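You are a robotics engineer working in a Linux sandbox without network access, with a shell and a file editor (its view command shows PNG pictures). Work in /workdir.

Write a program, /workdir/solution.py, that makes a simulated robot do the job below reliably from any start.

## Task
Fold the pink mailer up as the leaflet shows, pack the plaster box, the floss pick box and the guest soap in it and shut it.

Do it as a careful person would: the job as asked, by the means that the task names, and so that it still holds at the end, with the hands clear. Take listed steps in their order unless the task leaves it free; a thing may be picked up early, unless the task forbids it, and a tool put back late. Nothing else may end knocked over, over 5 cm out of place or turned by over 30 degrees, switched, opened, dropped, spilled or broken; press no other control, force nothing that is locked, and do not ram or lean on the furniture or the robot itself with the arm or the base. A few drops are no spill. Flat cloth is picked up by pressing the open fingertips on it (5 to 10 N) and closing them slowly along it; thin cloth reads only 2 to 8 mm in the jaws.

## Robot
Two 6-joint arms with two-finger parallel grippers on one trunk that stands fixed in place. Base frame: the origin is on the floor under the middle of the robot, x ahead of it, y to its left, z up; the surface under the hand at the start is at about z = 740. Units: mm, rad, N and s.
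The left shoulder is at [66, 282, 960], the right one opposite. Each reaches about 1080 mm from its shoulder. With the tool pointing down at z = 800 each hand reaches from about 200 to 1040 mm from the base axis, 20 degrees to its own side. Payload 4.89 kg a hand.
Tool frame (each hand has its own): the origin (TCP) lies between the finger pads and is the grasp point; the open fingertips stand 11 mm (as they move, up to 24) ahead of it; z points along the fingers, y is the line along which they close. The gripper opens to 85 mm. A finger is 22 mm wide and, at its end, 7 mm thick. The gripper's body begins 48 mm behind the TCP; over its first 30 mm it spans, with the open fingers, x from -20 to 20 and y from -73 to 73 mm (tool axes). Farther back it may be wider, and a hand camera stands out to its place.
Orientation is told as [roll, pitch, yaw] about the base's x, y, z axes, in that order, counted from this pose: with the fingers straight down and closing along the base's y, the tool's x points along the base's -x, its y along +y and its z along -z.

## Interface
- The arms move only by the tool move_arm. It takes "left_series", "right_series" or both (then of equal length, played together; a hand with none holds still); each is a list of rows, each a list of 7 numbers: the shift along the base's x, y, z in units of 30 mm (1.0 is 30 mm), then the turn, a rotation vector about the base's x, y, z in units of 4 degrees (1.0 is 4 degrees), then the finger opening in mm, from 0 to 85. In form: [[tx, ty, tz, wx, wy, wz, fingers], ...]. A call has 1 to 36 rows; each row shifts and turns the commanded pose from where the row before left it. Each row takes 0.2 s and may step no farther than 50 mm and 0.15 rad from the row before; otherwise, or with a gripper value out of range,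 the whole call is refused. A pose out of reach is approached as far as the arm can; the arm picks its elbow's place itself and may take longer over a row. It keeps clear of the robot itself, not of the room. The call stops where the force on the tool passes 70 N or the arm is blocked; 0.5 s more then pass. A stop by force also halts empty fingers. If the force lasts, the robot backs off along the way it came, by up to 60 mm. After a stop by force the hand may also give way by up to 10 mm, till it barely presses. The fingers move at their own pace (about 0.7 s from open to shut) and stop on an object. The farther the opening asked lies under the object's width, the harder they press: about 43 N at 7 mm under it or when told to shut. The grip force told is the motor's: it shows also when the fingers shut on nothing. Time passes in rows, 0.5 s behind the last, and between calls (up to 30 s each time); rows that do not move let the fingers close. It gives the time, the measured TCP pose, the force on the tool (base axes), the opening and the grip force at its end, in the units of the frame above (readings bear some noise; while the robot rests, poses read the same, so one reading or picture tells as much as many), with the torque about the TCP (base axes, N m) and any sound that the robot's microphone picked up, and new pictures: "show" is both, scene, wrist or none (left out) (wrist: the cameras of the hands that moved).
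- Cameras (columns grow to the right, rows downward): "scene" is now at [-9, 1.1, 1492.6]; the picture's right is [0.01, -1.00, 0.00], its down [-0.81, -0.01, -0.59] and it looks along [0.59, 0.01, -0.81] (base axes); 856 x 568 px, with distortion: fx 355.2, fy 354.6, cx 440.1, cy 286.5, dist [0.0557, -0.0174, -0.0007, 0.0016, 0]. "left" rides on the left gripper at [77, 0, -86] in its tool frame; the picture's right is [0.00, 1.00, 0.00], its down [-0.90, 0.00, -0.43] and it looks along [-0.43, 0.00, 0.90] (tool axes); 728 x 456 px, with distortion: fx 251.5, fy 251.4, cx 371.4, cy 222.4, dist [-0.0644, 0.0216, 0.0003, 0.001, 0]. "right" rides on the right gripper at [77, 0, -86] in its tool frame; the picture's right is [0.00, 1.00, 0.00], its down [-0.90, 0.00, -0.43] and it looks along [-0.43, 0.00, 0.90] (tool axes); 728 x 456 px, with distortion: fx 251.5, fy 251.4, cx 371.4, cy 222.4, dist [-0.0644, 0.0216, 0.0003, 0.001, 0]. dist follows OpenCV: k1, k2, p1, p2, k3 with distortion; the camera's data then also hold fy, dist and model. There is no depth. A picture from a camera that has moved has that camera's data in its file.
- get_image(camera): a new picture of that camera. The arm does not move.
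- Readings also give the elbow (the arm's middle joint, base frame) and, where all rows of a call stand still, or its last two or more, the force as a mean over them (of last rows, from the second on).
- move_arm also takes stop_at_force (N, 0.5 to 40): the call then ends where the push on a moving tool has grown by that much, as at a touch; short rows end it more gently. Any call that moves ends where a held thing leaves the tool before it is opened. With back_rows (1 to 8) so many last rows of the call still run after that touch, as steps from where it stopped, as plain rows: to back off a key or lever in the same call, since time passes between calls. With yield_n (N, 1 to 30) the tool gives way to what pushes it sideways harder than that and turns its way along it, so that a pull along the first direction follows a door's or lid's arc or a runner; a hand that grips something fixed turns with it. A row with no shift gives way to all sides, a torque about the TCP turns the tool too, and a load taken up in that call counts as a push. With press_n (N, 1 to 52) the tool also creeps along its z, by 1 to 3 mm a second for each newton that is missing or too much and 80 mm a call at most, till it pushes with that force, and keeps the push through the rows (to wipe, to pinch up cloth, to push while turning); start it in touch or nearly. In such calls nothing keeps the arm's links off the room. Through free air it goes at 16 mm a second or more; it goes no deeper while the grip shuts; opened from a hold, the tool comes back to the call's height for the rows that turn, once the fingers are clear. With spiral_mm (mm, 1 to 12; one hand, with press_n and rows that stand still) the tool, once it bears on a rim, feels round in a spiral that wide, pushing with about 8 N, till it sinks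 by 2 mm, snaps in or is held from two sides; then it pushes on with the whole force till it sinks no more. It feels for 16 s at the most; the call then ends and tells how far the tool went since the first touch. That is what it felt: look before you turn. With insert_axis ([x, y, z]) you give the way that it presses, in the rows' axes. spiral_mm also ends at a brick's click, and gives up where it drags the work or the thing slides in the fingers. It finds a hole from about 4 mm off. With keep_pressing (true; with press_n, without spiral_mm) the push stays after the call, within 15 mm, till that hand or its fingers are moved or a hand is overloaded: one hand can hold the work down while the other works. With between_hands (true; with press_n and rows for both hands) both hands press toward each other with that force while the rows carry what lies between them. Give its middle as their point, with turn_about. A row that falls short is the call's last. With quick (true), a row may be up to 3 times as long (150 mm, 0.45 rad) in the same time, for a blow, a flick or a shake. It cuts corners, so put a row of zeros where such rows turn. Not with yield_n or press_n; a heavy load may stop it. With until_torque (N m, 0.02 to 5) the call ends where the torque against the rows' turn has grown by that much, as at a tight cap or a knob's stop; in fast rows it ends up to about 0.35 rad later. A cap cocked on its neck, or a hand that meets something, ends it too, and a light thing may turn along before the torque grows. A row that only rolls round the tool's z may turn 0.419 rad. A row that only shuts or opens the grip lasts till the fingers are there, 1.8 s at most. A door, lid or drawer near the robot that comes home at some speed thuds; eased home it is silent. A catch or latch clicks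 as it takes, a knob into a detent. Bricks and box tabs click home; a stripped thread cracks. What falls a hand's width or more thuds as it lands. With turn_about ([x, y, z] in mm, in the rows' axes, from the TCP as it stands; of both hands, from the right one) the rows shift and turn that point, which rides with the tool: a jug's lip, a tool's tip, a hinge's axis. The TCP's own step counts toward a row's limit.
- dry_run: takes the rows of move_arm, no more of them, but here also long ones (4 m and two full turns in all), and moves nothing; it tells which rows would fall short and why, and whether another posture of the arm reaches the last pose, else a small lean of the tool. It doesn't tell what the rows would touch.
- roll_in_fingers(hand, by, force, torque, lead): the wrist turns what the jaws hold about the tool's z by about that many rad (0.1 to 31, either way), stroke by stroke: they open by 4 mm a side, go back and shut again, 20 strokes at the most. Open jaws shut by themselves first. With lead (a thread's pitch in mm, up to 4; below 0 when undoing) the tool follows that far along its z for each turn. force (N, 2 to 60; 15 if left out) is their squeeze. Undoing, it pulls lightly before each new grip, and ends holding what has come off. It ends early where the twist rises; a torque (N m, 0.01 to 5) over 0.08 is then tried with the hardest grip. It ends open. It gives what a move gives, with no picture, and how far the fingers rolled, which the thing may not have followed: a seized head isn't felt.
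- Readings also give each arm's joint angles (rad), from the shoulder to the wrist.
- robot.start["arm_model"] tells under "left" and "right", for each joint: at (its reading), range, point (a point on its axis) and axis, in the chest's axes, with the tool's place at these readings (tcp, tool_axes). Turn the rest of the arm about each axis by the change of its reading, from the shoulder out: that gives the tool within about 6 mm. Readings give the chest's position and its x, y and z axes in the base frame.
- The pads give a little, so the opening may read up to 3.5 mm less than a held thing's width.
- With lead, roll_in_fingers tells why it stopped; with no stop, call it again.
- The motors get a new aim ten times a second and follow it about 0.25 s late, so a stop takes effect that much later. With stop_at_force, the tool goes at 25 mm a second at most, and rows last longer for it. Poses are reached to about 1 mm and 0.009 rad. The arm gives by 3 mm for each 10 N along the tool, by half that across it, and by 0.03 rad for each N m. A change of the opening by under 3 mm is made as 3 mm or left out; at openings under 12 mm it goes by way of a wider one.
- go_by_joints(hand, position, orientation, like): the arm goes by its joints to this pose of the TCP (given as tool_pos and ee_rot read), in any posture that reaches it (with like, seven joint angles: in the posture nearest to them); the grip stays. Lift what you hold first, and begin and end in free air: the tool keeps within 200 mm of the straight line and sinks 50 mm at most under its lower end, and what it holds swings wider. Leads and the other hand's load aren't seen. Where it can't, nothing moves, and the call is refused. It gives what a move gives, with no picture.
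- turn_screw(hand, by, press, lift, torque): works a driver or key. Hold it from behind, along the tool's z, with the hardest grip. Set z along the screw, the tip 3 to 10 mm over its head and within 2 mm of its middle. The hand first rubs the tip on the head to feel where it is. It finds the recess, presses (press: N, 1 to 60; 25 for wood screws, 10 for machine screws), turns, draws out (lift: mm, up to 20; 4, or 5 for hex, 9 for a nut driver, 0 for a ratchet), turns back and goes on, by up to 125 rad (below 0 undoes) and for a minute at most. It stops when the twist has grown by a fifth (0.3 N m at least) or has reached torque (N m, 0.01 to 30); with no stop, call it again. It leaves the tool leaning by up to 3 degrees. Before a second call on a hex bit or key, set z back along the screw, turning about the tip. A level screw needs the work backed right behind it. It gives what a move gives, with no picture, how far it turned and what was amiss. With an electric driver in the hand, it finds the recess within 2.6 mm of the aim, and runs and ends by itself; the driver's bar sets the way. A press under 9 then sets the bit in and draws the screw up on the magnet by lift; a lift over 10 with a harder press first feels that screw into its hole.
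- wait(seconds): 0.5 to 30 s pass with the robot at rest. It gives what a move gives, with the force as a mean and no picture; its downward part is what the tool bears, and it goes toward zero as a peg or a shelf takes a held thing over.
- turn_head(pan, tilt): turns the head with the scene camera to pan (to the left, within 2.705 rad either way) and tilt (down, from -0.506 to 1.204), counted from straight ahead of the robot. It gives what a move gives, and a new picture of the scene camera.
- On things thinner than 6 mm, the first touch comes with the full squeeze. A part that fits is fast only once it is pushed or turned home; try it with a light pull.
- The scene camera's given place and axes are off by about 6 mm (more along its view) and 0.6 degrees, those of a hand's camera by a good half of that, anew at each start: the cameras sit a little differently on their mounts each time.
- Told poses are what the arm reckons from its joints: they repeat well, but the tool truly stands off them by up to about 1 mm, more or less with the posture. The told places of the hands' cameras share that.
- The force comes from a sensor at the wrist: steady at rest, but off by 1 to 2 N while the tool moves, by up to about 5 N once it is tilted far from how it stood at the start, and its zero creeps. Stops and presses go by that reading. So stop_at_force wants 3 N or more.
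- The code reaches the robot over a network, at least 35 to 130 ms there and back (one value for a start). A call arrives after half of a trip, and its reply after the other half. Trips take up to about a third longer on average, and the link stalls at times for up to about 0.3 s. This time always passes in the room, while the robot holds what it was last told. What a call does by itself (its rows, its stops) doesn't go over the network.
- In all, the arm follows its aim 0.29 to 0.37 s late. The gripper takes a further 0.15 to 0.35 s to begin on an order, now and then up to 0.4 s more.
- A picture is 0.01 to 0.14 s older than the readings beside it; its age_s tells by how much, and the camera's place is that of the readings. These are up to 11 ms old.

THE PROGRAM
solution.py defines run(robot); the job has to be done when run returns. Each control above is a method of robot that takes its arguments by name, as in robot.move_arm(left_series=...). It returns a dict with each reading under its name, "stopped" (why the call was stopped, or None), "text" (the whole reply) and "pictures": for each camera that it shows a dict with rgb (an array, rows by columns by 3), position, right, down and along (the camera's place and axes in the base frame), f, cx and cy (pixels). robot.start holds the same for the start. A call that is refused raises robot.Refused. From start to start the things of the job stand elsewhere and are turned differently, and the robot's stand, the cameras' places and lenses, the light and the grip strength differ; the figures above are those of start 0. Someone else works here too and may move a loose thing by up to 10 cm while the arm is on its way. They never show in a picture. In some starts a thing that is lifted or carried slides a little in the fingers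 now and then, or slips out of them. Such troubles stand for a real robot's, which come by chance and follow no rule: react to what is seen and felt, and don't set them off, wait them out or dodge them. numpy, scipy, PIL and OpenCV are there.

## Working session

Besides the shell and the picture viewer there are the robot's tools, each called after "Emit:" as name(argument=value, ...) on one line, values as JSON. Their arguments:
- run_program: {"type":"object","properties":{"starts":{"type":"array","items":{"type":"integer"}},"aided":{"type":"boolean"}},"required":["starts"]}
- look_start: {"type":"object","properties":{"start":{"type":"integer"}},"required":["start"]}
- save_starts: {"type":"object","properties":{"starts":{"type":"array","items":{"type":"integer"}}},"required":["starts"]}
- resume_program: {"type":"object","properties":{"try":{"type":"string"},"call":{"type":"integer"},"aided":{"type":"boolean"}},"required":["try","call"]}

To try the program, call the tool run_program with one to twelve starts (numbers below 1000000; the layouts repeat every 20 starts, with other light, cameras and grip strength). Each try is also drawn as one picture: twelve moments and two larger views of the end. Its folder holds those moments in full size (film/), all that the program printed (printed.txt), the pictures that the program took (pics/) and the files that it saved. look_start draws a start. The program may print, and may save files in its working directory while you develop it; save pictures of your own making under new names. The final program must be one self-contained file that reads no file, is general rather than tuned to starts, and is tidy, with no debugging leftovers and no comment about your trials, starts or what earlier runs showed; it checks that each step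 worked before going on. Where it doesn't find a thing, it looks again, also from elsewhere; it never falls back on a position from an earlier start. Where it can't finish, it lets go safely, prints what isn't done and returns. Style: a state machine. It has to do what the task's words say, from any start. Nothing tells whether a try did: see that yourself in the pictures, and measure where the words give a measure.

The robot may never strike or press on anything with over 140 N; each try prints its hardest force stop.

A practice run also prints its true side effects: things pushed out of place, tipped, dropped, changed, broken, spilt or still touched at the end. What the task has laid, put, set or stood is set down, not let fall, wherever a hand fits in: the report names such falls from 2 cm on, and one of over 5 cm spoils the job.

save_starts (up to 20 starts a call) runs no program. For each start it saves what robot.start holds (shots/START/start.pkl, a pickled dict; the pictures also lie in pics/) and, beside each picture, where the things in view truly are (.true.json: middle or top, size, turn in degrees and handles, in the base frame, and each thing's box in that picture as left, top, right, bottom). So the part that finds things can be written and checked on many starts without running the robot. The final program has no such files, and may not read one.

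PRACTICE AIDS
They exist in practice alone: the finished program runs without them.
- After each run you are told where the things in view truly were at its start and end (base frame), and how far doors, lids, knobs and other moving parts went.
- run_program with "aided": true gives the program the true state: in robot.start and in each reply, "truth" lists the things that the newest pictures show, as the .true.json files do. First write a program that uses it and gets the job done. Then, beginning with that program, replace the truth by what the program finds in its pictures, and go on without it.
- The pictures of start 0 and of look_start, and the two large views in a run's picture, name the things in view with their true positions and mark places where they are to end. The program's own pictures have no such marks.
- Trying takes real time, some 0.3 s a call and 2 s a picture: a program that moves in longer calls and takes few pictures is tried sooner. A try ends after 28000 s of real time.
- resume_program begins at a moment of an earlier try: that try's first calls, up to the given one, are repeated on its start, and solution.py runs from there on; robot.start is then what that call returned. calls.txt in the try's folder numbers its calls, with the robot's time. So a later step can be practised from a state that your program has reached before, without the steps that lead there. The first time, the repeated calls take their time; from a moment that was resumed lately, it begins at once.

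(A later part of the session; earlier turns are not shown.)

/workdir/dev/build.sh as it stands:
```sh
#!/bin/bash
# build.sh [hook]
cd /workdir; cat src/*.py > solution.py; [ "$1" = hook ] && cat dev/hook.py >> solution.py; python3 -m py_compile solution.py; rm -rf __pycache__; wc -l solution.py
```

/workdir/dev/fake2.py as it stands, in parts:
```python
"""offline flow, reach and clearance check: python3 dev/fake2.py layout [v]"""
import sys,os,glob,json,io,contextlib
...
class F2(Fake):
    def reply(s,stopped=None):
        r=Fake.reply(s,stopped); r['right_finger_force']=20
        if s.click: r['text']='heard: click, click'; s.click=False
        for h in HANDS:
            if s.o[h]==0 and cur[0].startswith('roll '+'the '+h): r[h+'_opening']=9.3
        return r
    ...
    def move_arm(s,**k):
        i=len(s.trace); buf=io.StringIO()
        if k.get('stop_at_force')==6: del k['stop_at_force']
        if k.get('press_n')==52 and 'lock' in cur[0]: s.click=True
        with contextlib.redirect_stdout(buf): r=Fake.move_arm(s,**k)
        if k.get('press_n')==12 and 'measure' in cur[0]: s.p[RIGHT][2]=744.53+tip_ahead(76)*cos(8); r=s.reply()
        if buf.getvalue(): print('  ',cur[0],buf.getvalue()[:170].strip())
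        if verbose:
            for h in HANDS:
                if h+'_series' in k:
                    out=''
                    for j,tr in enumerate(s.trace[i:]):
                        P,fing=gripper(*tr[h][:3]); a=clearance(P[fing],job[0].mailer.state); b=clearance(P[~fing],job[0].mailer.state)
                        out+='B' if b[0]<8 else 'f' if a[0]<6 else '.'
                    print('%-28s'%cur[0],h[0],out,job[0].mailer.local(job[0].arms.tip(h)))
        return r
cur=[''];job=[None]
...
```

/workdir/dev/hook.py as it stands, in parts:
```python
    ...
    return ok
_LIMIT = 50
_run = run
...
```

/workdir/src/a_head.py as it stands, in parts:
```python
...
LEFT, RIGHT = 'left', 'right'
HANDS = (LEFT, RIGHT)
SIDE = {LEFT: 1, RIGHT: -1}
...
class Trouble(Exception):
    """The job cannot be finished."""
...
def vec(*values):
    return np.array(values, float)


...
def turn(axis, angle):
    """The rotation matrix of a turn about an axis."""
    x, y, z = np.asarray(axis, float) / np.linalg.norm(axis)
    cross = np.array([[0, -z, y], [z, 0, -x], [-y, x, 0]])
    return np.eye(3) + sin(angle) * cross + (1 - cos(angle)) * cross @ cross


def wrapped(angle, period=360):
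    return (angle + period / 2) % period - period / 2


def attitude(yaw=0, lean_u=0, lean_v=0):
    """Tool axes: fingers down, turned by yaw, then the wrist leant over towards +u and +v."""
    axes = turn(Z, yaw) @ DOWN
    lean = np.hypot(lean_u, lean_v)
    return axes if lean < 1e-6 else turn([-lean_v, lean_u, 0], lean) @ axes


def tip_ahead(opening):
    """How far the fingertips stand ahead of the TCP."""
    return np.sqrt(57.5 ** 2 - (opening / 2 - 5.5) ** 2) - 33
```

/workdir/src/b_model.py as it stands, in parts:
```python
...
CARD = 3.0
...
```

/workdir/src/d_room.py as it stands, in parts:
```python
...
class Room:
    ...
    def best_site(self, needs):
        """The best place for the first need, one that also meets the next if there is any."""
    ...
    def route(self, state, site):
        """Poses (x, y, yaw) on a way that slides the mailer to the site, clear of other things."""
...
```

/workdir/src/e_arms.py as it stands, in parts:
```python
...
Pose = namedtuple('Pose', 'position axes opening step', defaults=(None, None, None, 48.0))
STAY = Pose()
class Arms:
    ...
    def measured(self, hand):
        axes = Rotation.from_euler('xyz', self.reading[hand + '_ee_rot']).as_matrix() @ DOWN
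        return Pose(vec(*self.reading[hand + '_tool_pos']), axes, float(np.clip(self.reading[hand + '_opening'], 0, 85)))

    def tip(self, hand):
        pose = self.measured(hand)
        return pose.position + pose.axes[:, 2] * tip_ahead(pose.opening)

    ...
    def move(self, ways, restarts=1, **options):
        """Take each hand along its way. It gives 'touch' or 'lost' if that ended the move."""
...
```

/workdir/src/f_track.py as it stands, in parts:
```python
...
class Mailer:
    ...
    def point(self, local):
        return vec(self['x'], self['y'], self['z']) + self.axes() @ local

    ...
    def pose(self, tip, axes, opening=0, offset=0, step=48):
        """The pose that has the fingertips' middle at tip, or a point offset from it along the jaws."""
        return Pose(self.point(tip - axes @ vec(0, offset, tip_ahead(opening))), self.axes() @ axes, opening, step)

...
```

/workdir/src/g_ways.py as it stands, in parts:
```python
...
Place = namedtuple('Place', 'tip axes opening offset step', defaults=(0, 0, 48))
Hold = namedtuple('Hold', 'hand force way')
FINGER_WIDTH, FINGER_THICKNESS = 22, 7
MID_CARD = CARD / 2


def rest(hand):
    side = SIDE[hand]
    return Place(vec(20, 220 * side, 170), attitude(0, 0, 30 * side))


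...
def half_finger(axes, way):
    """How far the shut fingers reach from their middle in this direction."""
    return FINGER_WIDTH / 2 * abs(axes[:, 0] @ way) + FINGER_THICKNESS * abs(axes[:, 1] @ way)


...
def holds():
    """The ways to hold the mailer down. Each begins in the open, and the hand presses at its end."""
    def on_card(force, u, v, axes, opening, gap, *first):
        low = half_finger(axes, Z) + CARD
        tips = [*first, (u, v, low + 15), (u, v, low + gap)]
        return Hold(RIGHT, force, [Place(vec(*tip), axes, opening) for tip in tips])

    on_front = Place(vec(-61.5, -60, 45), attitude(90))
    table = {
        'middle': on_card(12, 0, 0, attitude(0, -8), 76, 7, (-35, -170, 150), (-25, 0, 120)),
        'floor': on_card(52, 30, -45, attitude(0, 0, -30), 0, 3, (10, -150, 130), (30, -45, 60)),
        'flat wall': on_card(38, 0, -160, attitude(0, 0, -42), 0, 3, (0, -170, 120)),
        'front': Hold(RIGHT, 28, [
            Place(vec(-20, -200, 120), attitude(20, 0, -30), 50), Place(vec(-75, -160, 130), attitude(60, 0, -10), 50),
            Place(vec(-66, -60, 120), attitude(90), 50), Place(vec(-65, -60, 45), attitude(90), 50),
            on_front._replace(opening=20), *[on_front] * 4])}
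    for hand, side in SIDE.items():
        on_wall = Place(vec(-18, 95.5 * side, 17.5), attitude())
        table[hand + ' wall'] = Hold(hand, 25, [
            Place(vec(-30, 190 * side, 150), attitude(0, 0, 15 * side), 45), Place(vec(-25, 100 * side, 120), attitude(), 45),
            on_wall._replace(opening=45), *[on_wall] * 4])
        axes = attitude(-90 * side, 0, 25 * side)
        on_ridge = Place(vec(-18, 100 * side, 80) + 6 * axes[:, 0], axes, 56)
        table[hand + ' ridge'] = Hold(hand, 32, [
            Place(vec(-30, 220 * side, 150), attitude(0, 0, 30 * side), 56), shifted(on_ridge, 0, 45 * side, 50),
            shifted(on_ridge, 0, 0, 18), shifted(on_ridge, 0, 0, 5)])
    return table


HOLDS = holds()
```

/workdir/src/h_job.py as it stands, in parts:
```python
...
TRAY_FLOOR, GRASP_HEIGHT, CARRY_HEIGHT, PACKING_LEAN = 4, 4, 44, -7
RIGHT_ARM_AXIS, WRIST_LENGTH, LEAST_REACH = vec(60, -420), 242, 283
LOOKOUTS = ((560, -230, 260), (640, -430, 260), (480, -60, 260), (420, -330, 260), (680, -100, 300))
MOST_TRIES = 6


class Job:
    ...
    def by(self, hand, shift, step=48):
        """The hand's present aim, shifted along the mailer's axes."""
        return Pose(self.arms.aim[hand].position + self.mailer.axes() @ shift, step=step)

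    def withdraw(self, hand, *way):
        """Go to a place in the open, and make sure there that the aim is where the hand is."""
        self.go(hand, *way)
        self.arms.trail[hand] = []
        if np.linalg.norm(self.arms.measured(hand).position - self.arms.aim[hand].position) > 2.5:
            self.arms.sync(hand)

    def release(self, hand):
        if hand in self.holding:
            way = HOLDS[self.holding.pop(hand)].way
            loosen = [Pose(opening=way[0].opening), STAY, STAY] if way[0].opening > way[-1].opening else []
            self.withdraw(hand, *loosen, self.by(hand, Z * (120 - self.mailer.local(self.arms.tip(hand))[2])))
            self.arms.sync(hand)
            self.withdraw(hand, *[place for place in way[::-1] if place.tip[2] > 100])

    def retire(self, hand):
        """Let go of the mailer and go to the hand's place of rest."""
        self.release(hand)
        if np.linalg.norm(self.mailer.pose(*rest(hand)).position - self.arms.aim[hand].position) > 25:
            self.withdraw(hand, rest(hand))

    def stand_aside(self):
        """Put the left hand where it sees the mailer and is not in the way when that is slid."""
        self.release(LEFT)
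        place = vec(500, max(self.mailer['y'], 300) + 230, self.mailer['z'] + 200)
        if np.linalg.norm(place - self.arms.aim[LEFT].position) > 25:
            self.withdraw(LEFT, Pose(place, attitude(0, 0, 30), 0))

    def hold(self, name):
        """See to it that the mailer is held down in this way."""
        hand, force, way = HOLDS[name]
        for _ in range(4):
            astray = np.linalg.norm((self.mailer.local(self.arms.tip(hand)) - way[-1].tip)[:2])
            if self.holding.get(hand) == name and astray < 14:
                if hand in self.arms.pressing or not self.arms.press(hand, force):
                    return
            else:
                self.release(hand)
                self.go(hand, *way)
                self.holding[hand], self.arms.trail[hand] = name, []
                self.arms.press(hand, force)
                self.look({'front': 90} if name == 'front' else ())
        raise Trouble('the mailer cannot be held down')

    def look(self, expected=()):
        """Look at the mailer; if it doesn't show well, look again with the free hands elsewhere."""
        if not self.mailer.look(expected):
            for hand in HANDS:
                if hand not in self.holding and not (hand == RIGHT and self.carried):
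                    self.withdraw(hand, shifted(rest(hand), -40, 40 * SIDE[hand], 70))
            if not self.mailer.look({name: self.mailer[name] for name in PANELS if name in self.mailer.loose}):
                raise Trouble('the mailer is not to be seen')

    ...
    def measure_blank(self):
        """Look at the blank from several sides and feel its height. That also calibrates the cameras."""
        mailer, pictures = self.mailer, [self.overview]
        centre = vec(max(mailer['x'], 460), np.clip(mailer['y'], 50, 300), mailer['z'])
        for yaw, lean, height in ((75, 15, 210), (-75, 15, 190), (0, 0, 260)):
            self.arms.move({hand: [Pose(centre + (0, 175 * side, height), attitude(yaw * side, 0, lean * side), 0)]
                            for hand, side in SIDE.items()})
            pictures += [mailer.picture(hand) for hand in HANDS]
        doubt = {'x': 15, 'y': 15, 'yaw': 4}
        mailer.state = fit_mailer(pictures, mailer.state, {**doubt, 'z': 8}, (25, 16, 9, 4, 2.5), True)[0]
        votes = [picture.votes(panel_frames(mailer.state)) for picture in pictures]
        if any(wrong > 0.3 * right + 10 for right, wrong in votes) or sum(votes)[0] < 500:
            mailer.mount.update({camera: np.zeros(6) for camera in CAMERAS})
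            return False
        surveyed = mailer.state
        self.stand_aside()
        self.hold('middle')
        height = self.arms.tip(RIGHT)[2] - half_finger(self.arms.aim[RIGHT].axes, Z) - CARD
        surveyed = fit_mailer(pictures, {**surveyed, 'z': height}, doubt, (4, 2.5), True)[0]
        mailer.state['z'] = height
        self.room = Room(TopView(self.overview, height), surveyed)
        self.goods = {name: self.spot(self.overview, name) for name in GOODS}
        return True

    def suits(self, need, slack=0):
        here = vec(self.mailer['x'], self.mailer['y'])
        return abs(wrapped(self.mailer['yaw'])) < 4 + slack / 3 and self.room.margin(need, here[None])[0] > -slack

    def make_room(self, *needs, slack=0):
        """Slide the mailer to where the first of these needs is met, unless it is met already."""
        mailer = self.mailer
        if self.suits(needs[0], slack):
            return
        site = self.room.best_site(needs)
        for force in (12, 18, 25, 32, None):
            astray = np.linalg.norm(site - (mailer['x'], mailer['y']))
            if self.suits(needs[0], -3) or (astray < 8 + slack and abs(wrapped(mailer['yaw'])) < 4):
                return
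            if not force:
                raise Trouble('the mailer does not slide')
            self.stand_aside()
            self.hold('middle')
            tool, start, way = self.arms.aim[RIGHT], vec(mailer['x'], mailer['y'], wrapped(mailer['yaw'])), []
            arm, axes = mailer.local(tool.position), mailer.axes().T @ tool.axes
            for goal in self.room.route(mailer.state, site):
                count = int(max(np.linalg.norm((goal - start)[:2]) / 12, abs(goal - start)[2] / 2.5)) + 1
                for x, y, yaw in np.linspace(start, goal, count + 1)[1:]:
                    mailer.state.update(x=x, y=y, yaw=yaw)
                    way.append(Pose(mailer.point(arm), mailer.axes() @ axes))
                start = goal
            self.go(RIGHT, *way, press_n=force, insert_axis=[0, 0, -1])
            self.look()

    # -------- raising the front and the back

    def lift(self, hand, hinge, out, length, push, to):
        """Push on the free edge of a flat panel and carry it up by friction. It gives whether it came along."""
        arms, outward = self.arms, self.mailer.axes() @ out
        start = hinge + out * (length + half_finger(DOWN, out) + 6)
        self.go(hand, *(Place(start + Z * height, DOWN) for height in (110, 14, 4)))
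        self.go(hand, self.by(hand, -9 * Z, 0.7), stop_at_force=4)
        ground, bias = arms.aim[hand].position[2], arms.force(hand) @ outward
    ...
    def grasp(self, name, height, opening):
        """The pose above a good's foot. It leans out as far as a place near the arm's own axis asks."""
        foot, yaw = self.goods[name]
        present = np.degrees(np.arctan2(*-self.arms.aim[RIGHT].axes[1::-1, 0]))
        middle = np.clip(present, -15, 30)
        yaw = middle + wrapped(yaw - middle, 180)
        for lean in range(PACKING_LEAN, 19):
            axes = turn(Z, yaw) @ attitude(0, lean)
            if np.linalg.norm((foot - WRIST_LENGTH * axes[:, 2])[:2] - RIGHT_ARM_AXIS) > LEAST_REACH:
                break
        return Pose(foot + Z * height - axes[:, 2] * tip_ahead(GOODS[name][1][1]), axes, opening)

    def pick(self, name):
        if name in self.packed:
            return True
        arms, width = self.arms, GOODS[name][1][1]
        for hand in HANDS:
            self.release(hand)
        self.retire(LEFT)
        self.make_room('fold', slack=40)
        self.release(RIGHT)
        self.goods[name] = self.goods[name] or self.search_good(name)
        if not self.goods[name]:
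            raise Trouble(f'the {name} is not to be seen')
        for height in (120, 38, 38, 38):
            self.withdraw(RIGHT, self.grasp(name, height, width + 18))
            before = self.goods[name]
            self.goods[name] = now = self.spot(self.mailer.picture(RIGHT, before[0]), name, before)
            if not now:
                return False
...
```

```bash
cd /workdir && d=$(ls -d runs/* | tail -1); cat $d/verbose.txt | cut -c1-220
```

```text
find the blank t=0
measure the blank t=0
    1 t=4 m10  l[-125.4  112.4  186.2] e[-0.  -0.5 -0.4] F[-0.1 -0.1  0.1] o0.0/21 | r[ 126.5 -112.9  186.4] e[ 1.  -0.1 -0.2] F[0.2 0.2 0.1] o0.0/20  
    4 t=9 m18  l[-125.5  112.4  166.5] e[-0.1 -0.4 -0.1] F[-0.1  0.3  0.7] o0.0/22 | r[ 125.3 -112.6  166.9] e[-0.1  0.3  0.3] F[0.  0.9 0.4] o0.0/20  
    7 t=12 m9  l[-130.   116.8  236.3] e[ 0.  -0.4  0.5] F[-0.4 -0.4 -0.1] o0.0/21 | r[ 130.3 -117.3  236.4] e[ 0.3 -0.3  0.6] F[-0.4 -0.3 -1.5] o0.0/20  
    10 t=14 m4  l[-194.8  180.6  180.1] e[-0.4  0.3  1. ] F[ 0.  -0.7  0.5] o0.0/22  
    11 t=18 m14  r[ 0.  -0.3 12.1] e[ 0.1 -0.2  0.3] F[-0.3 -0.2  0.1] o76.8/0  
    12 t=20 m3 press,inser,keep_ r[-0.3  0.5  7.2] e[-0.1  0.5 -5. ] F[ 3.1 -3.6 14.7] o78.0/8  
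  #15 M504,252,-46.5 e[ 0.7 -0.7  0.5] 718/36 0.2s  
  #15 scene plast (([ 624.5, -147.5]), -56) e[6.5 0.5 0. ]
  #15 scene floss (([ 558., -197.]), -53) e[6. 1. 0.]
  #15 scene guest (([ 490.5, -247. ]), -50) e[5.5 1.  0. ]
  z 740.2 {'scene': array([ 0.5, -3.7,  1.5,  0.3, -0.3, -0.4]), 'left': array([-2.8,  0.1,  3.2,  0.1, -0. , -0.1]), 'right': array([ 1.9,  4.9, -2.8, -0.2,  0.2, -0.3])}
lift the flap t=20
    16 t=26 m20 press,inser r[1.  2.4 4.4] e[ 1.5  1.4 -0.2] F[ 3.7  1.5 12.9] o78.0/5  
  #19 M474,239,-39.9 e[ 1.3 -0.3  0.1] 20/954 20/954 56/904 818/103 1.8s  
    20 t=29 m3 press,inser,keep_ r[ 8.3 -7.5  4.3] e[-0.3  0.1 -0.1] F[ 2.1  3.9 12. ] o78.0/5  
    21 t=34 m16 press,inser r[ 7.2 -6.2  3.1] e[-1.   1.4 -1.6] F[ 1.   5.8 17.1] o79.2/7  
  #24 M469,225,-38.1 e[ 1.5 -0.1 -0.1] 20/1041 20/1041 51/1015 813/134 1.7s  
    25 t=37 m3  r[15.1 -0.6 72.3] e[  1.1  -3.8 -46.2] F[ 0.5  0.5 -0.1] o74.8/0 in row 3 (right hand): the held thing left the tool 
    26 t=38 m1  r[ 13.9   2.8 118.6] e[-0.1 -0.3  0.2] F[ 0.3  0.3 -0.7] o74.8/0  
    27 t=41 m14  r[ -34.5 -170.1  149. ] e[ 0.5 -0.1 -0.6] F[ 0.   0.3 -0.4] o74.8/0  
    28 t=44 m9  r[ 0.4  0.6 10.9] e[ 0.4  0.6 -0.2] F[-0.2 -0.8  0.2] o74.8/0  
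    29 t=45 m3 press,inser,keep_ r[0.6 1.5 4.3] e[ 0.7  1.5 -7.7] F[ 1.1 -1.2 14.6] o77.2/6  
  #32 M469,225,-38.1 e[ 1.1 -0.2 -0.1] 748/36 0.2s  
    33 t=50 m16 press,inser r[ 1.7  2.5 -4.6] e[  1.2   0.6 -11.4] F[ 2.1 -0.6 13.4] o84.0/8  
  #36 M469,224,-37.8 e[ 1.6 -0.1  0.2] 14/908 14/908 41/867 786/83 1.8s  
    37 t=54 m3 press,inser,keep_ r[ 3.7  7.4 -8.2] e[-0.6 -0.3 -2.8] F[ 1.7  0.6 10.7] o82.0/6  
    38 t=57 m16 press,inser r[  2.    7.  -18.1] e[ -1.9   0.1 -11.1] F[-1.4 -0.9  7.1] o88.0/0 in row 11 (right hand): passed its limit at 70 N  
    39 t=59 m8 press,inser r[  5.5   9.2 -19. ] e[  1.8   2.  -12. ] F[-1.4 -1.5  7.3] o88.0/0 in row 8 (right hand): passed its limit at 70 N  
    40 t=67 m36  r[-3.6  0.4  4.6] e[ 0.1 -0.4 -1.1] F[ 1.7 -0.1  5.2] o75.6/2  
    41 t=68 m4  r[-5.8 -0.6 10.8] e[-0.3 -0.5 -2.4] F[-0.1 -0.4 -0.2] o75.1/0  
  #44 M467,222,-37.4 e[ 0.9 -0.3  0.6] 17/889 17/889 33/890 745/35 1.7s  
  FAILED
    45 t=72 m3  r[  0.5   4.2 120. ] e[0.4 0.7 0. ] F[-0.  -0.1 -0.8] o75.1/0  
    46 t=73 m5  r[ -35.6 -171.1  149.3] e[-0.7 -1.1 -0.4] F[ 0.3 -0.2 -0.8] o75.1/0  
end t=73
```

```bash
cd /workdir && ls runs/018_start3/pics runs/018_start3/film | tr '\n' ' '; cat dev/mont.py; cd runs/018_start3/pics && python3 /workdir/dev/mont.py /tmp/m.png 3 0.8 0 013_scene.png 017_scene.png 034_scene.png 015_right.png 019_right.png 036_right.png 014_left.png 018_left.png 035_left.png
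```

```text
runs/018_start3/film: 00_0s.png 01_9s.png 02_20s.png 03_26s.png 04_26s.png 05_34s.png 06_41s.png 07_50s.png 08_50s.png 09_57s.png 10_68s.png 11_73s.png  runs/018_start3/pics: 000_left.json 000_left.png 000_right.json 000_right.png 000_scene.json 000_scene.png 002_left.json 002_left.png 003_right.json 003_right.png 006_left.json 006_left.png 007_right.json 007_right.png 009_left.json 009_left.png 010_right.json 010_right.png 015_scene.json 015_scene.png 016_left.json 016_left.png 017_right.json 017_right.png 020_scene.json 020_scene.png 021_left.json 021_left.png 022_right.json 022_right.png 026_scene.json 026_scene.png 027_left.json 027_left.png 028_right.json 028_right.png 035_scene.json 035_scene.png 036_left.json 036_left.png 037_right.json 037_right.png 040_scene.json 040_scene.png 041_left.json 041_left.png 042_right.json 042_right.png 050_scene.json 050_scene.png 051_left.json 051_left.png 052_right.json 052_right.png import sys
from PIL import Image, ImageDraw
# usage: mont.py out cols scale rot files...
out,cols,sc,rot=sys.argv[1],int(sys.argv[2]),float(sys.argv[3]),int(sys.argv[4])
ims=[]
for f in sys.argv[5:]:
    im=Image.open(f).convert('RGB')
    if rot: im=im.rotate(rot,expand=True)
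    im=im.resize((int(im.width*sc),int(im.height*sc)),Image.LANCZOS)
    ImageDraw.Draw(im).text((3,3),f.split('/')[-1],fill=(255,255,0))
    ims.append(im)
w=max(i.width for i in ims);h=max(i.height for i in ims)
W=Image.new('RGB',(w*cols,h*((len(ims)+cols-1)//cols)))
for k,im in enumerate(ims): W.paste(im,((k%cols)*w,(k//cols)*h))
W.save(out)Traceback (most recent call last):
  File "/workdir/dev/mont.py", line 7, in <module>
    im=Image.open(f).convert('RGB')
       ~~~~~~~~~~^^^
    fp = builtins.open(filename, "rb")
FileNotFoundError: [Errno 2] No such file or directory: '013_scene.png'
```

View /tmp/m.png

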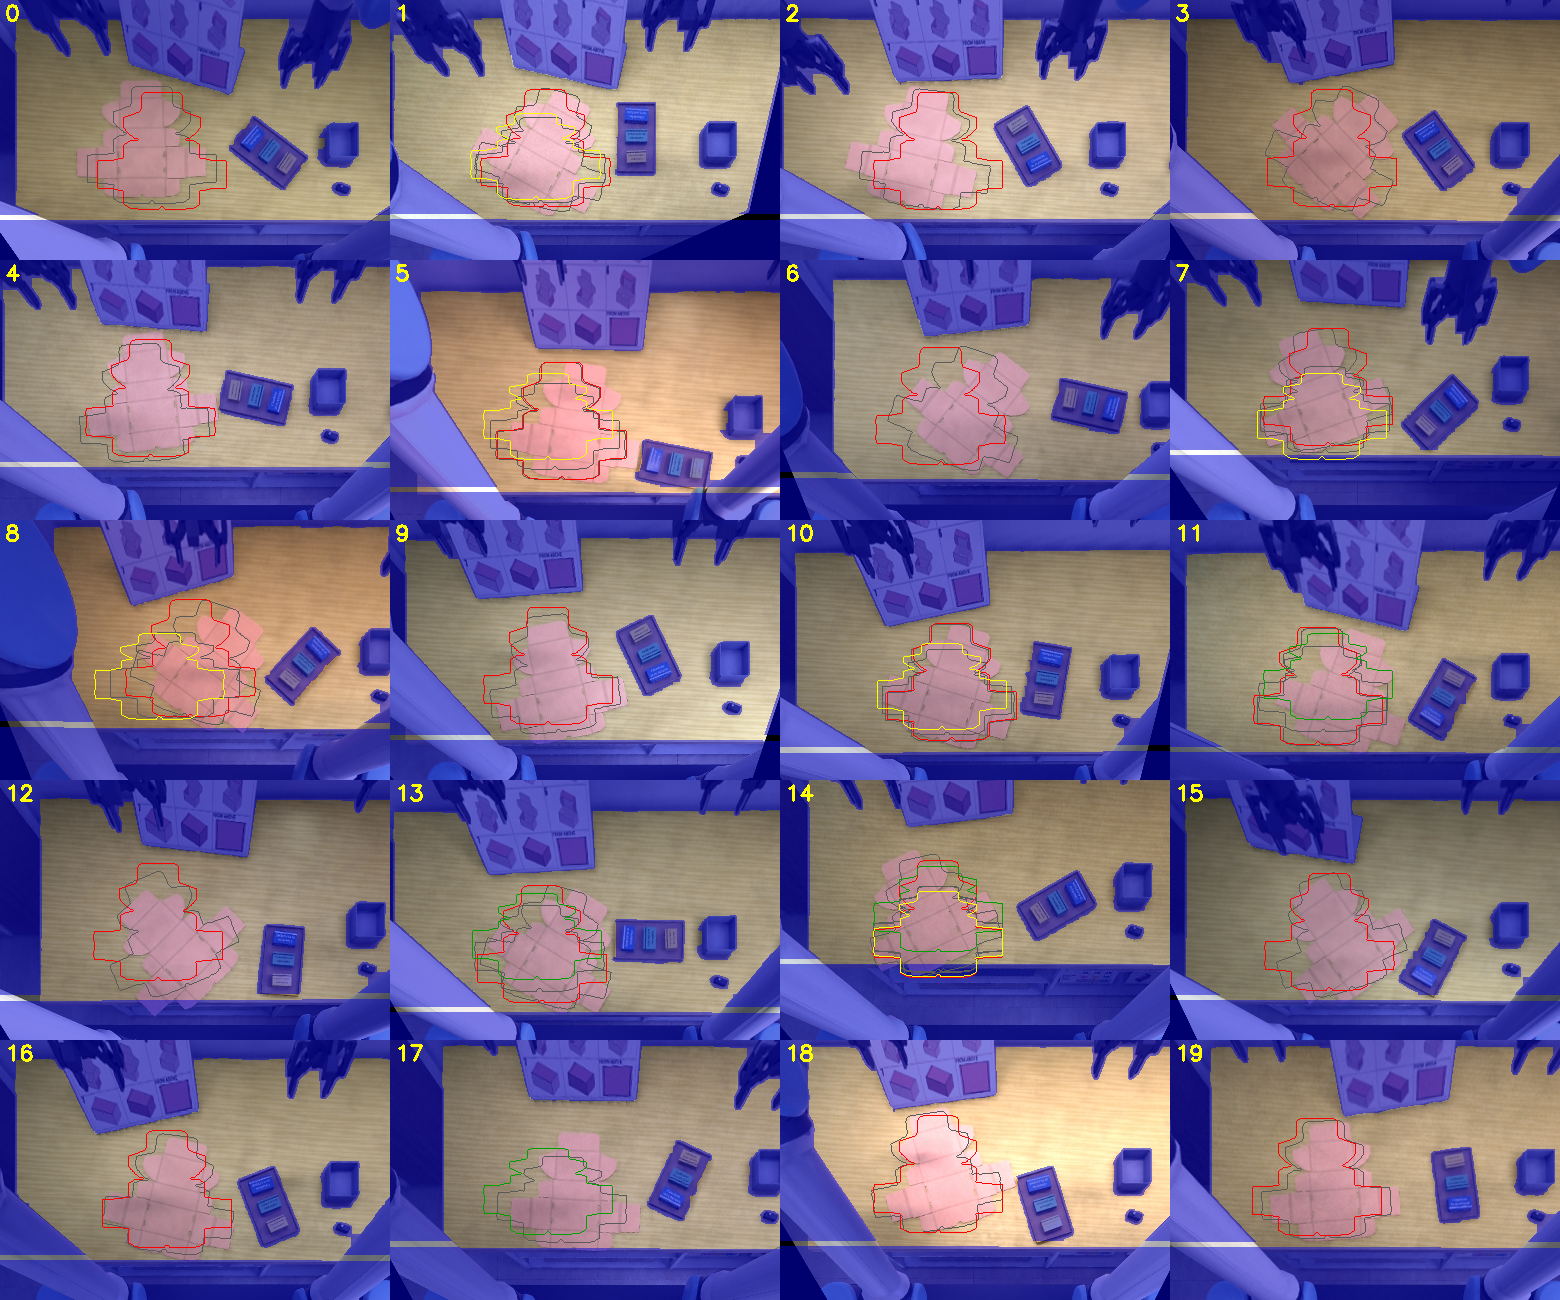

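```bash
cd /workdir/runs/018_start3/pics && python3 /workdir/dev/mont.py /tmp/m.png 3 0.7 0 015_scene.png 020_scene.png 040_scene.png 017_right.png 022_right.png 042_right.png 016_left.png 021_left.png 041_left.png; head -20 ../calls.txt
```

```text
1 4.0 s move_arm
2 4.1 s get_image
3 4.2 s get_image
4 9.4 s move_arm
5 9.5 s get_image
6 9.6 s get_image
7 12.2 s move_arm
8 12.2 s get_image
9 12.4 s get_image
10 14.4 s move_arm
11 18.0 s move_arm
12 19.9 s move_arm
13 20.0 s get_image
14 20.1 s get_image
15 20.2 s get_image
16 26.0 s move_arm
17 26.1 s get_image
18 26.2 s get_image
19 26.3 s get_image
20 29.3 s move_arm
```

View /tmp/m.png

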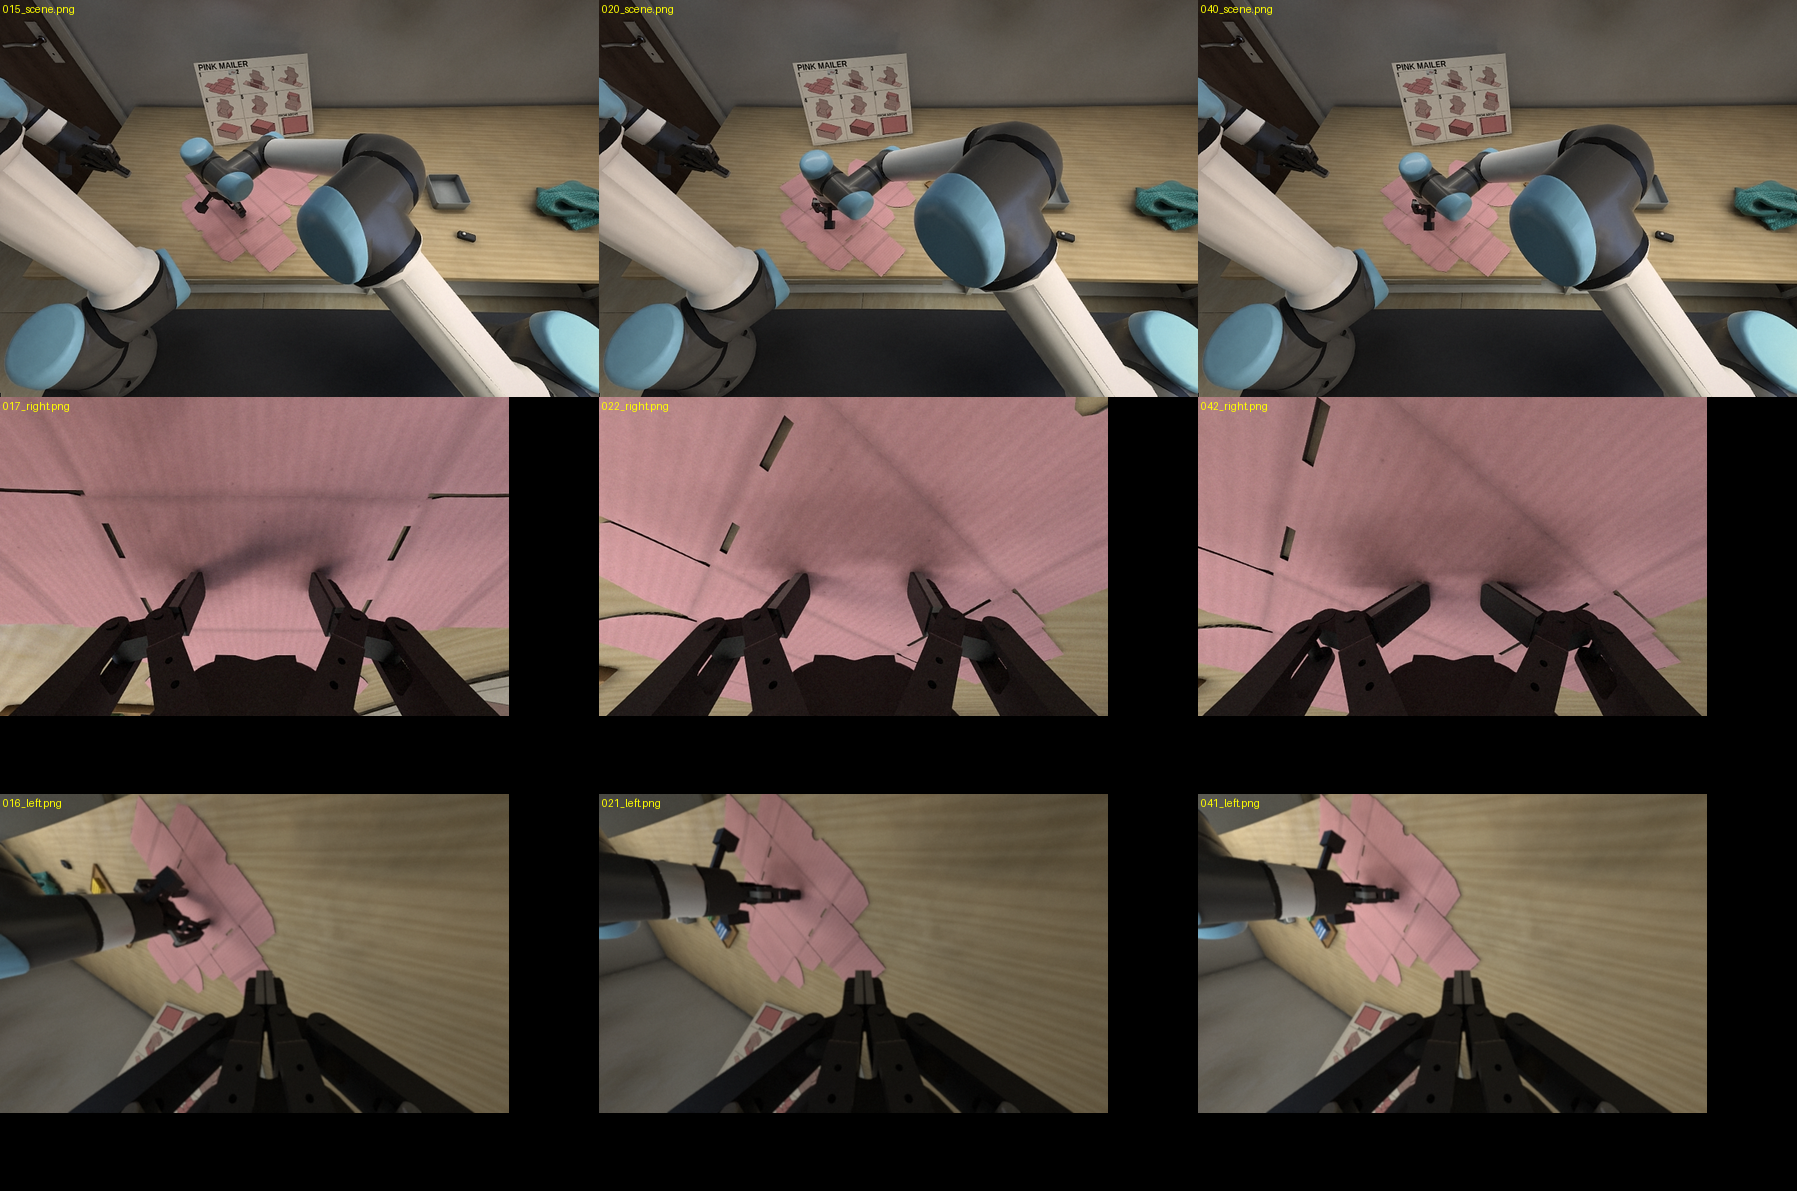

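```bash
cd /workdir && python3 - <<'E'
p='src/h_job.py'; s=open(p).read()
def rep(a,b):
    global s
    assert s.count(a)==1,(s.count(a),a)
    s=s.replace(a,b)
rep('''RIGHT_ARM_AXIS, WRIST_LENGTH, LEAST_REACH = vec(60, -420), 242, 283
''','')
rep('''    def release(self, hand):
        if hand in self.holding:
            way''','''    def release(self, hand):
        if self.holding.get(hand) == PINNED:
            del self.holding[hand]
            aim = self.arms.aim[hand]
            self.withdraw(hand, self.by(hand, 25 * Z), Pose(aim.position + 25 * Z - 150 * aim.axes[:, 2]))
        elif hand in self.holding:
            way''')
a=s.index('    def stand_aside'); b=s.index('    def hold(self')
s=s[:a]+s[b:]
rep('''    def look(self, expected=()):
        """Look at the mailer; if''','''    def on_flat_wall(self, hand, height=0, back=0):
        """The pose with the shut fingers above a side wall that lies flat, and drawn back from there."""
        spot = self.mailer.point(vec(0, 150 * SIDE[hand], CARD + height))
        axes = within_reach(hand, spot, [attitude(0, lean, 35 * SIDE[hand]) for lean in range(26)])
        return Pose(spot + Z * half_finger(axes, Z) - axes[:, 2] * (tip_ahead(0) + back), axes, 0)

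    def pin(self):
        """See to it that each hand presses lightly on its side wall."""
        for _ in range(4):
            if all(self.holding.get(hand) == PINNED and
                   np.linalg.norm(self.arms.measured(hand).position - self.on_flat_wall(hand).position) < 14
                   for hand in HANDS):
                return
            for hand in HANDS:
                self.release(hand)
            self.arms.move({hand: [self.on_flat_wall(hand, *step) for step in ((25, 150), (25, 0), (7, 0))]
                            for hand in HANDS})
            self.holding = dict.fromkeys(HANDS, PINNED)
            self.arms.move(dict.fromkeys(HANDS, [STAY] * 4), press_n=10, insert_axis=[0, 0, -1])
            self.look()
        raise Trouble('the mailer cannot be held down')

    def look(self, expected=()):
        """Look at the mailer; if''')
rep('''        self.stand_aside()
        self.hold('middle')
        height = self.arms.tip(RIGHT)[2] - half_finger(self.arms.aim[RIGHT].axes, Z) - CARD
''','''        self.pin()
        height = np.mean([self.arms.tip(hand)[2] - half_finger(self.arms.aim[hand].axes, Z) for hand in HANDS]) - CARD
''')
a=s.index('    def make_room'); b=s.index('    # -------- raising the front')
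s=s[:a]+'''    def slide(self, site, force):
        """Slide the mailer to the site: with a hand on each flat side wall, or by the left one if it stands."""
        mailer, standing = self.mailer, self.mailer['left wall'] == 90
        if standing:
            self.hold('left wall')
            self.retire(RIGHT)
        else:
            self.pin()
        start = vec(mailer['x'], mailer['y'], wrapped(mailer['yaw']))
        ways = {hand: [] for hand in self.holding}
        for goal in self.room.route(mailer.state, site):
            count = int(max(np.linalg.norm((goal - start)[:2]) / 12, abs(goal - start)[2] / 2.5)) + 1
            for x, y, yaw in np.linspace(start, goal, count + 1)[1:]:
                mailer.state.update(x=x, y=y, yaw=yaw)
                for hand, way in ways.items():
                    way.append(mailer.pose(*HOLDS['left wall'].way[-1]) if standing else self.on_flat_wall(hand))
            start = goal
        self.arms.move(ways, press_n=force, insert_axis=[0, 0, -1])
        self.look()

    def make_room(self, *needs, slack=0):
        """Slide the mailer to where the first of these needs is met, unless it is met already."""
        mailer = self.mailer
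        if not self.suits(needs[0], slack):
            site = self.room.best_site(needs)
            for force in (10, 14, 18, 24):
                self.slide(site, force)
                astray = np.linalg.norm(site - (mailer['x'], mailer['y']))
                if self.suits(needs[0], -3) or (astray < 8 + slack and abs(wrapped(mailer['yaw'])) < 4):
                    break
            else:
                raise Trouble('the mailer does not slide')
        for hand in HANDS:
            if self.holding.get(hand) == PINNED:
                self.release(hand)

'''+s[b:]
rep('''        for lean in range(PACKING_LEAN, 19):
            axes = turn(Z, yaw) @ attitude(0, lean)
            if np.linalg.norm((foot - WRIST_LENGTH * axes[:, 2])[:2] - RIGHT_ARM_AXIS) > LEAST_REACH:
                break
''','''        axes = within_reach(RIGHT, foot, [turn(Z, yaw) @ attitude(0, lean) for lean in range(PACKING_LEAN, 19)])
''')
rep('''        self.make_room('fold', slack=40)
        self.release(RIGHT)
''','''        self.make_room('fold', slack=40)
        self.retire(LEFT)
''')
rep('''        for hand in HANDS:
            self.release(hand)
        self.retire(LEFT)
        self.make_room''','''        self.release(RIGHT)
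        self.make_room''')
rep("MOST_TRIES = 6\n","PINNED = 'pinned'\nMOST_TRIES = 6\n")
open(p,'w').write(s)
p='src/g_ways.py'; s=open(p).read()
rep('''        'middle': on_card(12, 0, 0, attitude(0, -8), 76, 7, (-35, -170, 150), (-25, 0, 120)),
''','')
rep('''    def on_card(force, u, v, axes, opening, gap, *first):
        low = half_finger(axes, Z) + CARD
        tips = [*first, (u, v, low + 15), (u, v, low + gap)]
        return Hold(RIGHT, force, [Place(vec(*tip), axes, opening) for tip in tips])''','''    def on_card(force, u, v, axes, *first):
        low = half_finger(axes, Z) + CARD
        return Hold(RIGHT, force, [Place(vec(*tip), axes) for tip in (*first, (u, v, low + 15), (u, v, low + 3))])''')
rep("attitude(0, 0, -30), 0, 3, ","attitude(0, 0, -30), ")
rep("attitude(0, 0, -42), 0, 3, ","attitude(0, 0, -42), ")
rep('''def rest(hand):''','''def within_reach(hand, tip, attitudes):
    """The first of these attitudes that keeps the wrist far enough from the arm's first axis."""
    for axes in attitudes:
        if np.linalg.norm((tip - WRIST_LENGTH * axes[:, 2])[:2] - ARM_AXIS[hand]) > LEAST_REACH:
            break
    return axes


def rest(hand):''')
rep('''MID_CARD = CARD / 2
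''','''MID_CARD = CARD / 2
ARM_AXIS, WRIST_LENGTH, LEAST_REACH = {LEFT: vec(60, 420), RIGHT: vec(60, -420)}, 242, 283
''')
open(p,'w').write(s)
p='dev/fake2.py'; s=open(p).read()
a=s.index("        if k.get('press_n')==12"); b=s.index("        if buf.getvalue()")
s=s[:a]+'''        if k.get('press_n')==10 and 'measure' in cur[0]:
            for h in HANDS: s.p[h][2]=job[0].on_flat_wall(h).position[2]-job[0].mailer['z']+740
            r=s.reply()
'''+s[b:]
open(p,'w').write(s)
E
cat dev/fake.py | sed -n 20,58p | cut -c1-200; for i in 0 1 2 3 4 5 6 7 8 9; do python3 dev/fake2.py $i 2>&1 | grep -v "^The mailer" | tail -4 & python3 dev/fake2.py 1$i 2>&1 | grep -v "^The mailer" | tail -4; wait; done
```

```text
        r={'stopped':stopped,'text':'','clock':s.t,'truth':s.truth,'pictures':{}}
        for h in s.arm:
            r[h+'_tool_pos']=s.p[h].copy(); r[h+'_ee_rot']=Rot.from_matrix(s.R[h]@R0.T).as_euler('xyz'); r[h+'_opening']=s.o[h]; r[h+'_force']=s.F[h]; r[h+'_finger_force']=0
        return r
    def get_image(s,camera): s.t+=.1; return s.reply()
    def wait(s,seconds): s.t+=seconds; return s.reply()
    def caps(s,h):
        t,R,P,Ax=s.arm[h].fk(s.q[h]); z=R[:,2]
        return [('grip',t-z*60,t-z*140,42),('cam',t-z*95+R[:,0]*60,t-z*95+R[:,0]*88,22),('link',t-z*55+R[:,1]*50,t-z*55-R[:,1]*50,20),('tip',t+z*8,t-z*30,14),
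                ('w3',t-z*140,t-z*290,42),('w2',t-z*242,P[4]+(P[4]-(t-z*242))*.4,42),('w1',P[4],P[3],42),('fore',P[3],P[2],45)]
    def move_arm(s,left_series=None,right_series=None,stop_at_force=None,quick=False,**k):
        ser={h:v for h,v in(('left',left_series),('right',right_series)) if v}
        n=len(next(iter(ser.values()))); assert n<=36; bad=set()
        if stop_at_force: n=min(n,max(1,n//2))
        for i in range(n):
            for h,v in ser.items():
                r=np.array(v[i]); m=3 if quick else 1
                assert np.linalg.norm(r[:3])*30<=50*m and np.radians(np.linalg.norm(r[3:6])*4)<=.15*m and 0<=r[6]<=85,r
                s.p[h]=s.p[h]+r[:3]*30; s.R[h]=Rot.from_rotvec(np.radians(r[3:6]*4)).as_matrix()@s.R[h]; s.o[h]=r[6]
                if np.linalg.norm(r[:2])>1e-6: s.F[h]=-np.r_[r[:2],0]/np.linalg.norm(r[:2])*10
                a=s.arm[h]; q,ok=a.ik(s.p[h],s.R[h],s.q[h])
                if not ok: bad.add(h+' unreachable')
                if np.abs(q-s.q[h]).max()>.45*m: bad.add(h+' jump')
                s.q[h]=q
                for j in range(6):
                    if not a.rng[j,0]+.08<q[j]<a.rng[j,1]-.1: bad.add('%s joint%d'%(h,j))
                if abs(np.sin(q[4]))<.25: bad.add(h+' singular')
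                for nm,p,e,rad in s.caps(h):
                    if nm not in('tip',) and min(p[2],e[2])-rad*(.8 if nm in('grip','link') else 1)<744: bad.add('%s %s low'%(h,nm))
            for a in s.caps('left'):
                for b in s.caps('right'):
                    if segd(a[1],a[2],b[1],b[2])<a[3]+b[3]+12: bad.add('near %s-%s'%(a[0],b[0]))
            s.trace.append({h:(s.p[h].copy(),s.R[h].copy(),s.o[h],s.q[h].copy()) for h in s.arm})
        s.t+=n*.2+.65
        if bad: print('call',s.n+1,sorted(bad),{h:(s.p[h].round().tolist(),s.q[h].round(2).tolist()) for h in ser})
        return s.reply('as was asked' if stop_at_force else None)
if __name__=='__main__':
    src=open(sys.argv[1]).read(); n=int(sys.argv[2]); os.makedirs('/tmp/f_start%d'%n,exist_ok=True); os.chdir('/tmp/f_start%d'%n)
    g={}; exec(compile(src,'solution','exec'),g); f=Fake(n); g['run'](f); print('calls',f.n,'time',round(f.t))
0 calls 138 time 355
10 calls 147 time 373
11 calls 151 time 377
1 calls 147 time 375
2 calls 138 time 357
   lift the flap call 7 ['left joint2'] {'left': ([495.0, 409.0, 767.0], [-0.59, 0.4, 2.28, 2.31, 1.07, -0.68]), 'right': ([495.0, 81.0, 767.0], [0.46, 0.7, 1.96, 2.96, 1.03, 0.54])}
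12 calls 138 time 362
3 calls 138 time 358
13 calls 151 time 376
4 calls 138 time 355
14 calls 156 time 386
15 calls 138 time 358
5 calls 147 time 372
16 calls 138 time 357
6 calls 138 time 361
17 calls 150 time 376
7 calls 147 time 370
18 calls 138 time 359
8 calls 147 time 375
9 calls 138 time 357
19 calls 138 time 360
```

```bash
cd /workdir && sed -i 's/_LIMIT = 50/_LIMIT = 25/' dev/hook.py && dev/build.sh hook
```

```text
1574 solution.py
```

Emit:
run_program(starts=[12], aided=true)

```text
start 12: the program ran to its end; ended at 63 s after 48 calls; force stops 0; side effects: none; picture: runs/019_start12/film.png
truly, at the start (base frame, mm): pink mailer middle [432.0, 116.0, 741.0], turned -45.0 degrees; plaster box middle [514.0, -257.0, 752.0], turned 82.0 degrees; pink mailer inside top [435.0, 119.0, 743.0], turned -45.0 degrees; floss pick box middle [431.0, -251.0, 752.0], turned 85.0 degrees; guest soap middle [349.0, -244.0, 753.0], turned 88.0 degrees; pink mailer back wall middle [503.0, 187.0, 741.0], turned to -0.0 degrees (shut 90.0, open 0.0); pink mailer lid middle [573.0, 256.0, 741.0], turned to 0.0 degrees (shut 90.0, open 0.0); pink mailer right back ear middle [589.0, 99.0, 741.0], turned to 0.0 degrees (shut 90.0, open 0.0); pink mailer right lid wing middle [655.0, 174.0, 741.0], turned to 0.0 degrees (shut 90.0, open 0.0); pink mailer left back ear middle [416.0, 272.0, 741.0], turned to 0.0 degrees (shut 90.0, open 0.0); grey tub middle [568.0, -575.0, 760.0], turned -90.0 degrees; pink mailer right outer wall middle [529.0, 19.0, 741.0], turned to -0.0 degrees (shut 90.0, open 0.0); pink mailer left lid wing middle [491.0, 338.0, 741.0], turned to 0.0 degrees (shut 90.0, open 0.0); order tray middle [431.0, -251.0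, 746.0], turned 85.0 degrees; pink mailer tuck flap middle [640.0, 323.0, 741.0], turned to -0.0 degrees (shut 90.0, open 0.0); pink mailer right wall top middle [559.0, -11.0, 741.0], turned to 0.0 degrees (shut 90.0, open 0.0)
truly, at the end (base frame, mm): pink mailer middle [491.0, 241.0, 742.0], turned -86.0 degrees; plaster box middle [514.0, -257.0, 752.0], turned 82.0 degrees; pink mailer inside top [495.0, 242.0, 743.0], turned -86.0 degrees; floss pick box middle [431.0, -251.0, 752.0], turned 85.0 degrees; guest soap middle [349.0, -244.0, 753.0], turned 88.0 degrees; pink mailer right wall top middle [503.0, 63.0, 742.0], turned to 0.2 degrees (shut 90.0, open 0.0); pink mailer right outer wall middle [500.0, 105.0, 741.0], turned to -0.0 degrees (shut 90.0, open 0.0); pink mailer right inner wall middle [506.0, 22.0, 742.0], turned to -0.0 degrees (shut 90.0, open 0.0); pink mailer right back ear middle [597.0, 126.0, 742.0], turned to 0.0 degrees (shut 90.0, open 0.0); pink mailer right front ear middle [401.0, 112.0, 742.0], turned to 0.0 degrees (shut 90.0, open 0.0); pink mailer left back ear middle [581.0, 370.0, 742.0], turned to 0.0 degrees (shut 90.0, open 0.0); pink mailer left lid wing middle [681.0, 370.0, 742.0], turned to 0.0 degrees (shut 90.0, open 0.0); pink mailer left inner wall middle [476.0, 461.0, 742.0], turned to 0.0 degrees (shut 90.0, open 0.0); pink mailer left wall top middle [479.0, 420.0, 742.0], turned to 0.2 degrees (shut 90.0, open 0.0); pink mailer back wall middle [591.0, 248.0, 742.0], turned to 0.0 degrees (shut 90.0, open 0.0); pink mailer left outer wall middle [482.0, 378.0, 742.0], turned to 0.0 degrees (shut 90.0, open 0.0)
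truly, parts that move: pink mailer back wall turns from 90 (shut) to 0 (open) degrees: -0 at the start, -0 to -0 on the way, 0 at the end; pink mailer lid turns from 90 (shut) to 0 (open) degrees: 0 at the start, 0 to 0.4 on the way, -0 at the end; pink mailer right back ear turns from 90 (shut) to 0 (open) degrees: 0 at the start, 0 to 0 on the way, 0 at the end; pink mailer right lid wing turns from 90 (shut) to 0 (open) degrees: 0 at the start, 0 to 0 on the way, 0 at the end; pink mailer left back ear turns from 90 (shut) to 0 (open) degrees: 0 at the start, 0 to 0 on the way, 0 at the end; pink mailer right outer wall turns from 90 (shut) to 0 (open) degrees: -0 at the start, -0 to -0 on the way, -0 at the end; pink mailer left lid wing turns from 90 (shut) to 0 (open) degrees: 0 at the start, 0 to 0 on the way, 0 at the end; pink mailer tuck flap turns from 90 (shut) to 0 (open) degrees: -0 at the start, -0 to 59.3 on the way, 27.2 at the end
Stopped: time. Not done: lift the flap, lift the front if it lies handy, raise the back, lift the front, fold the back up, fold the front up, fold the left back ear in, square the back, fold the left front ear in, lift the left lining, roll the left wall, lock the left wall, fold the right back ear in, fold the right front ear in, lift the right lining, roll the right wall, lock the right wall, pick the plaster box, pack the plaster box, pick the floss pick box, pack the floss pick box, pick the guest soap, pack the guest soap, fold the flap, fold the right wing, fold the left wing, shut the lid, stand clear.
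```

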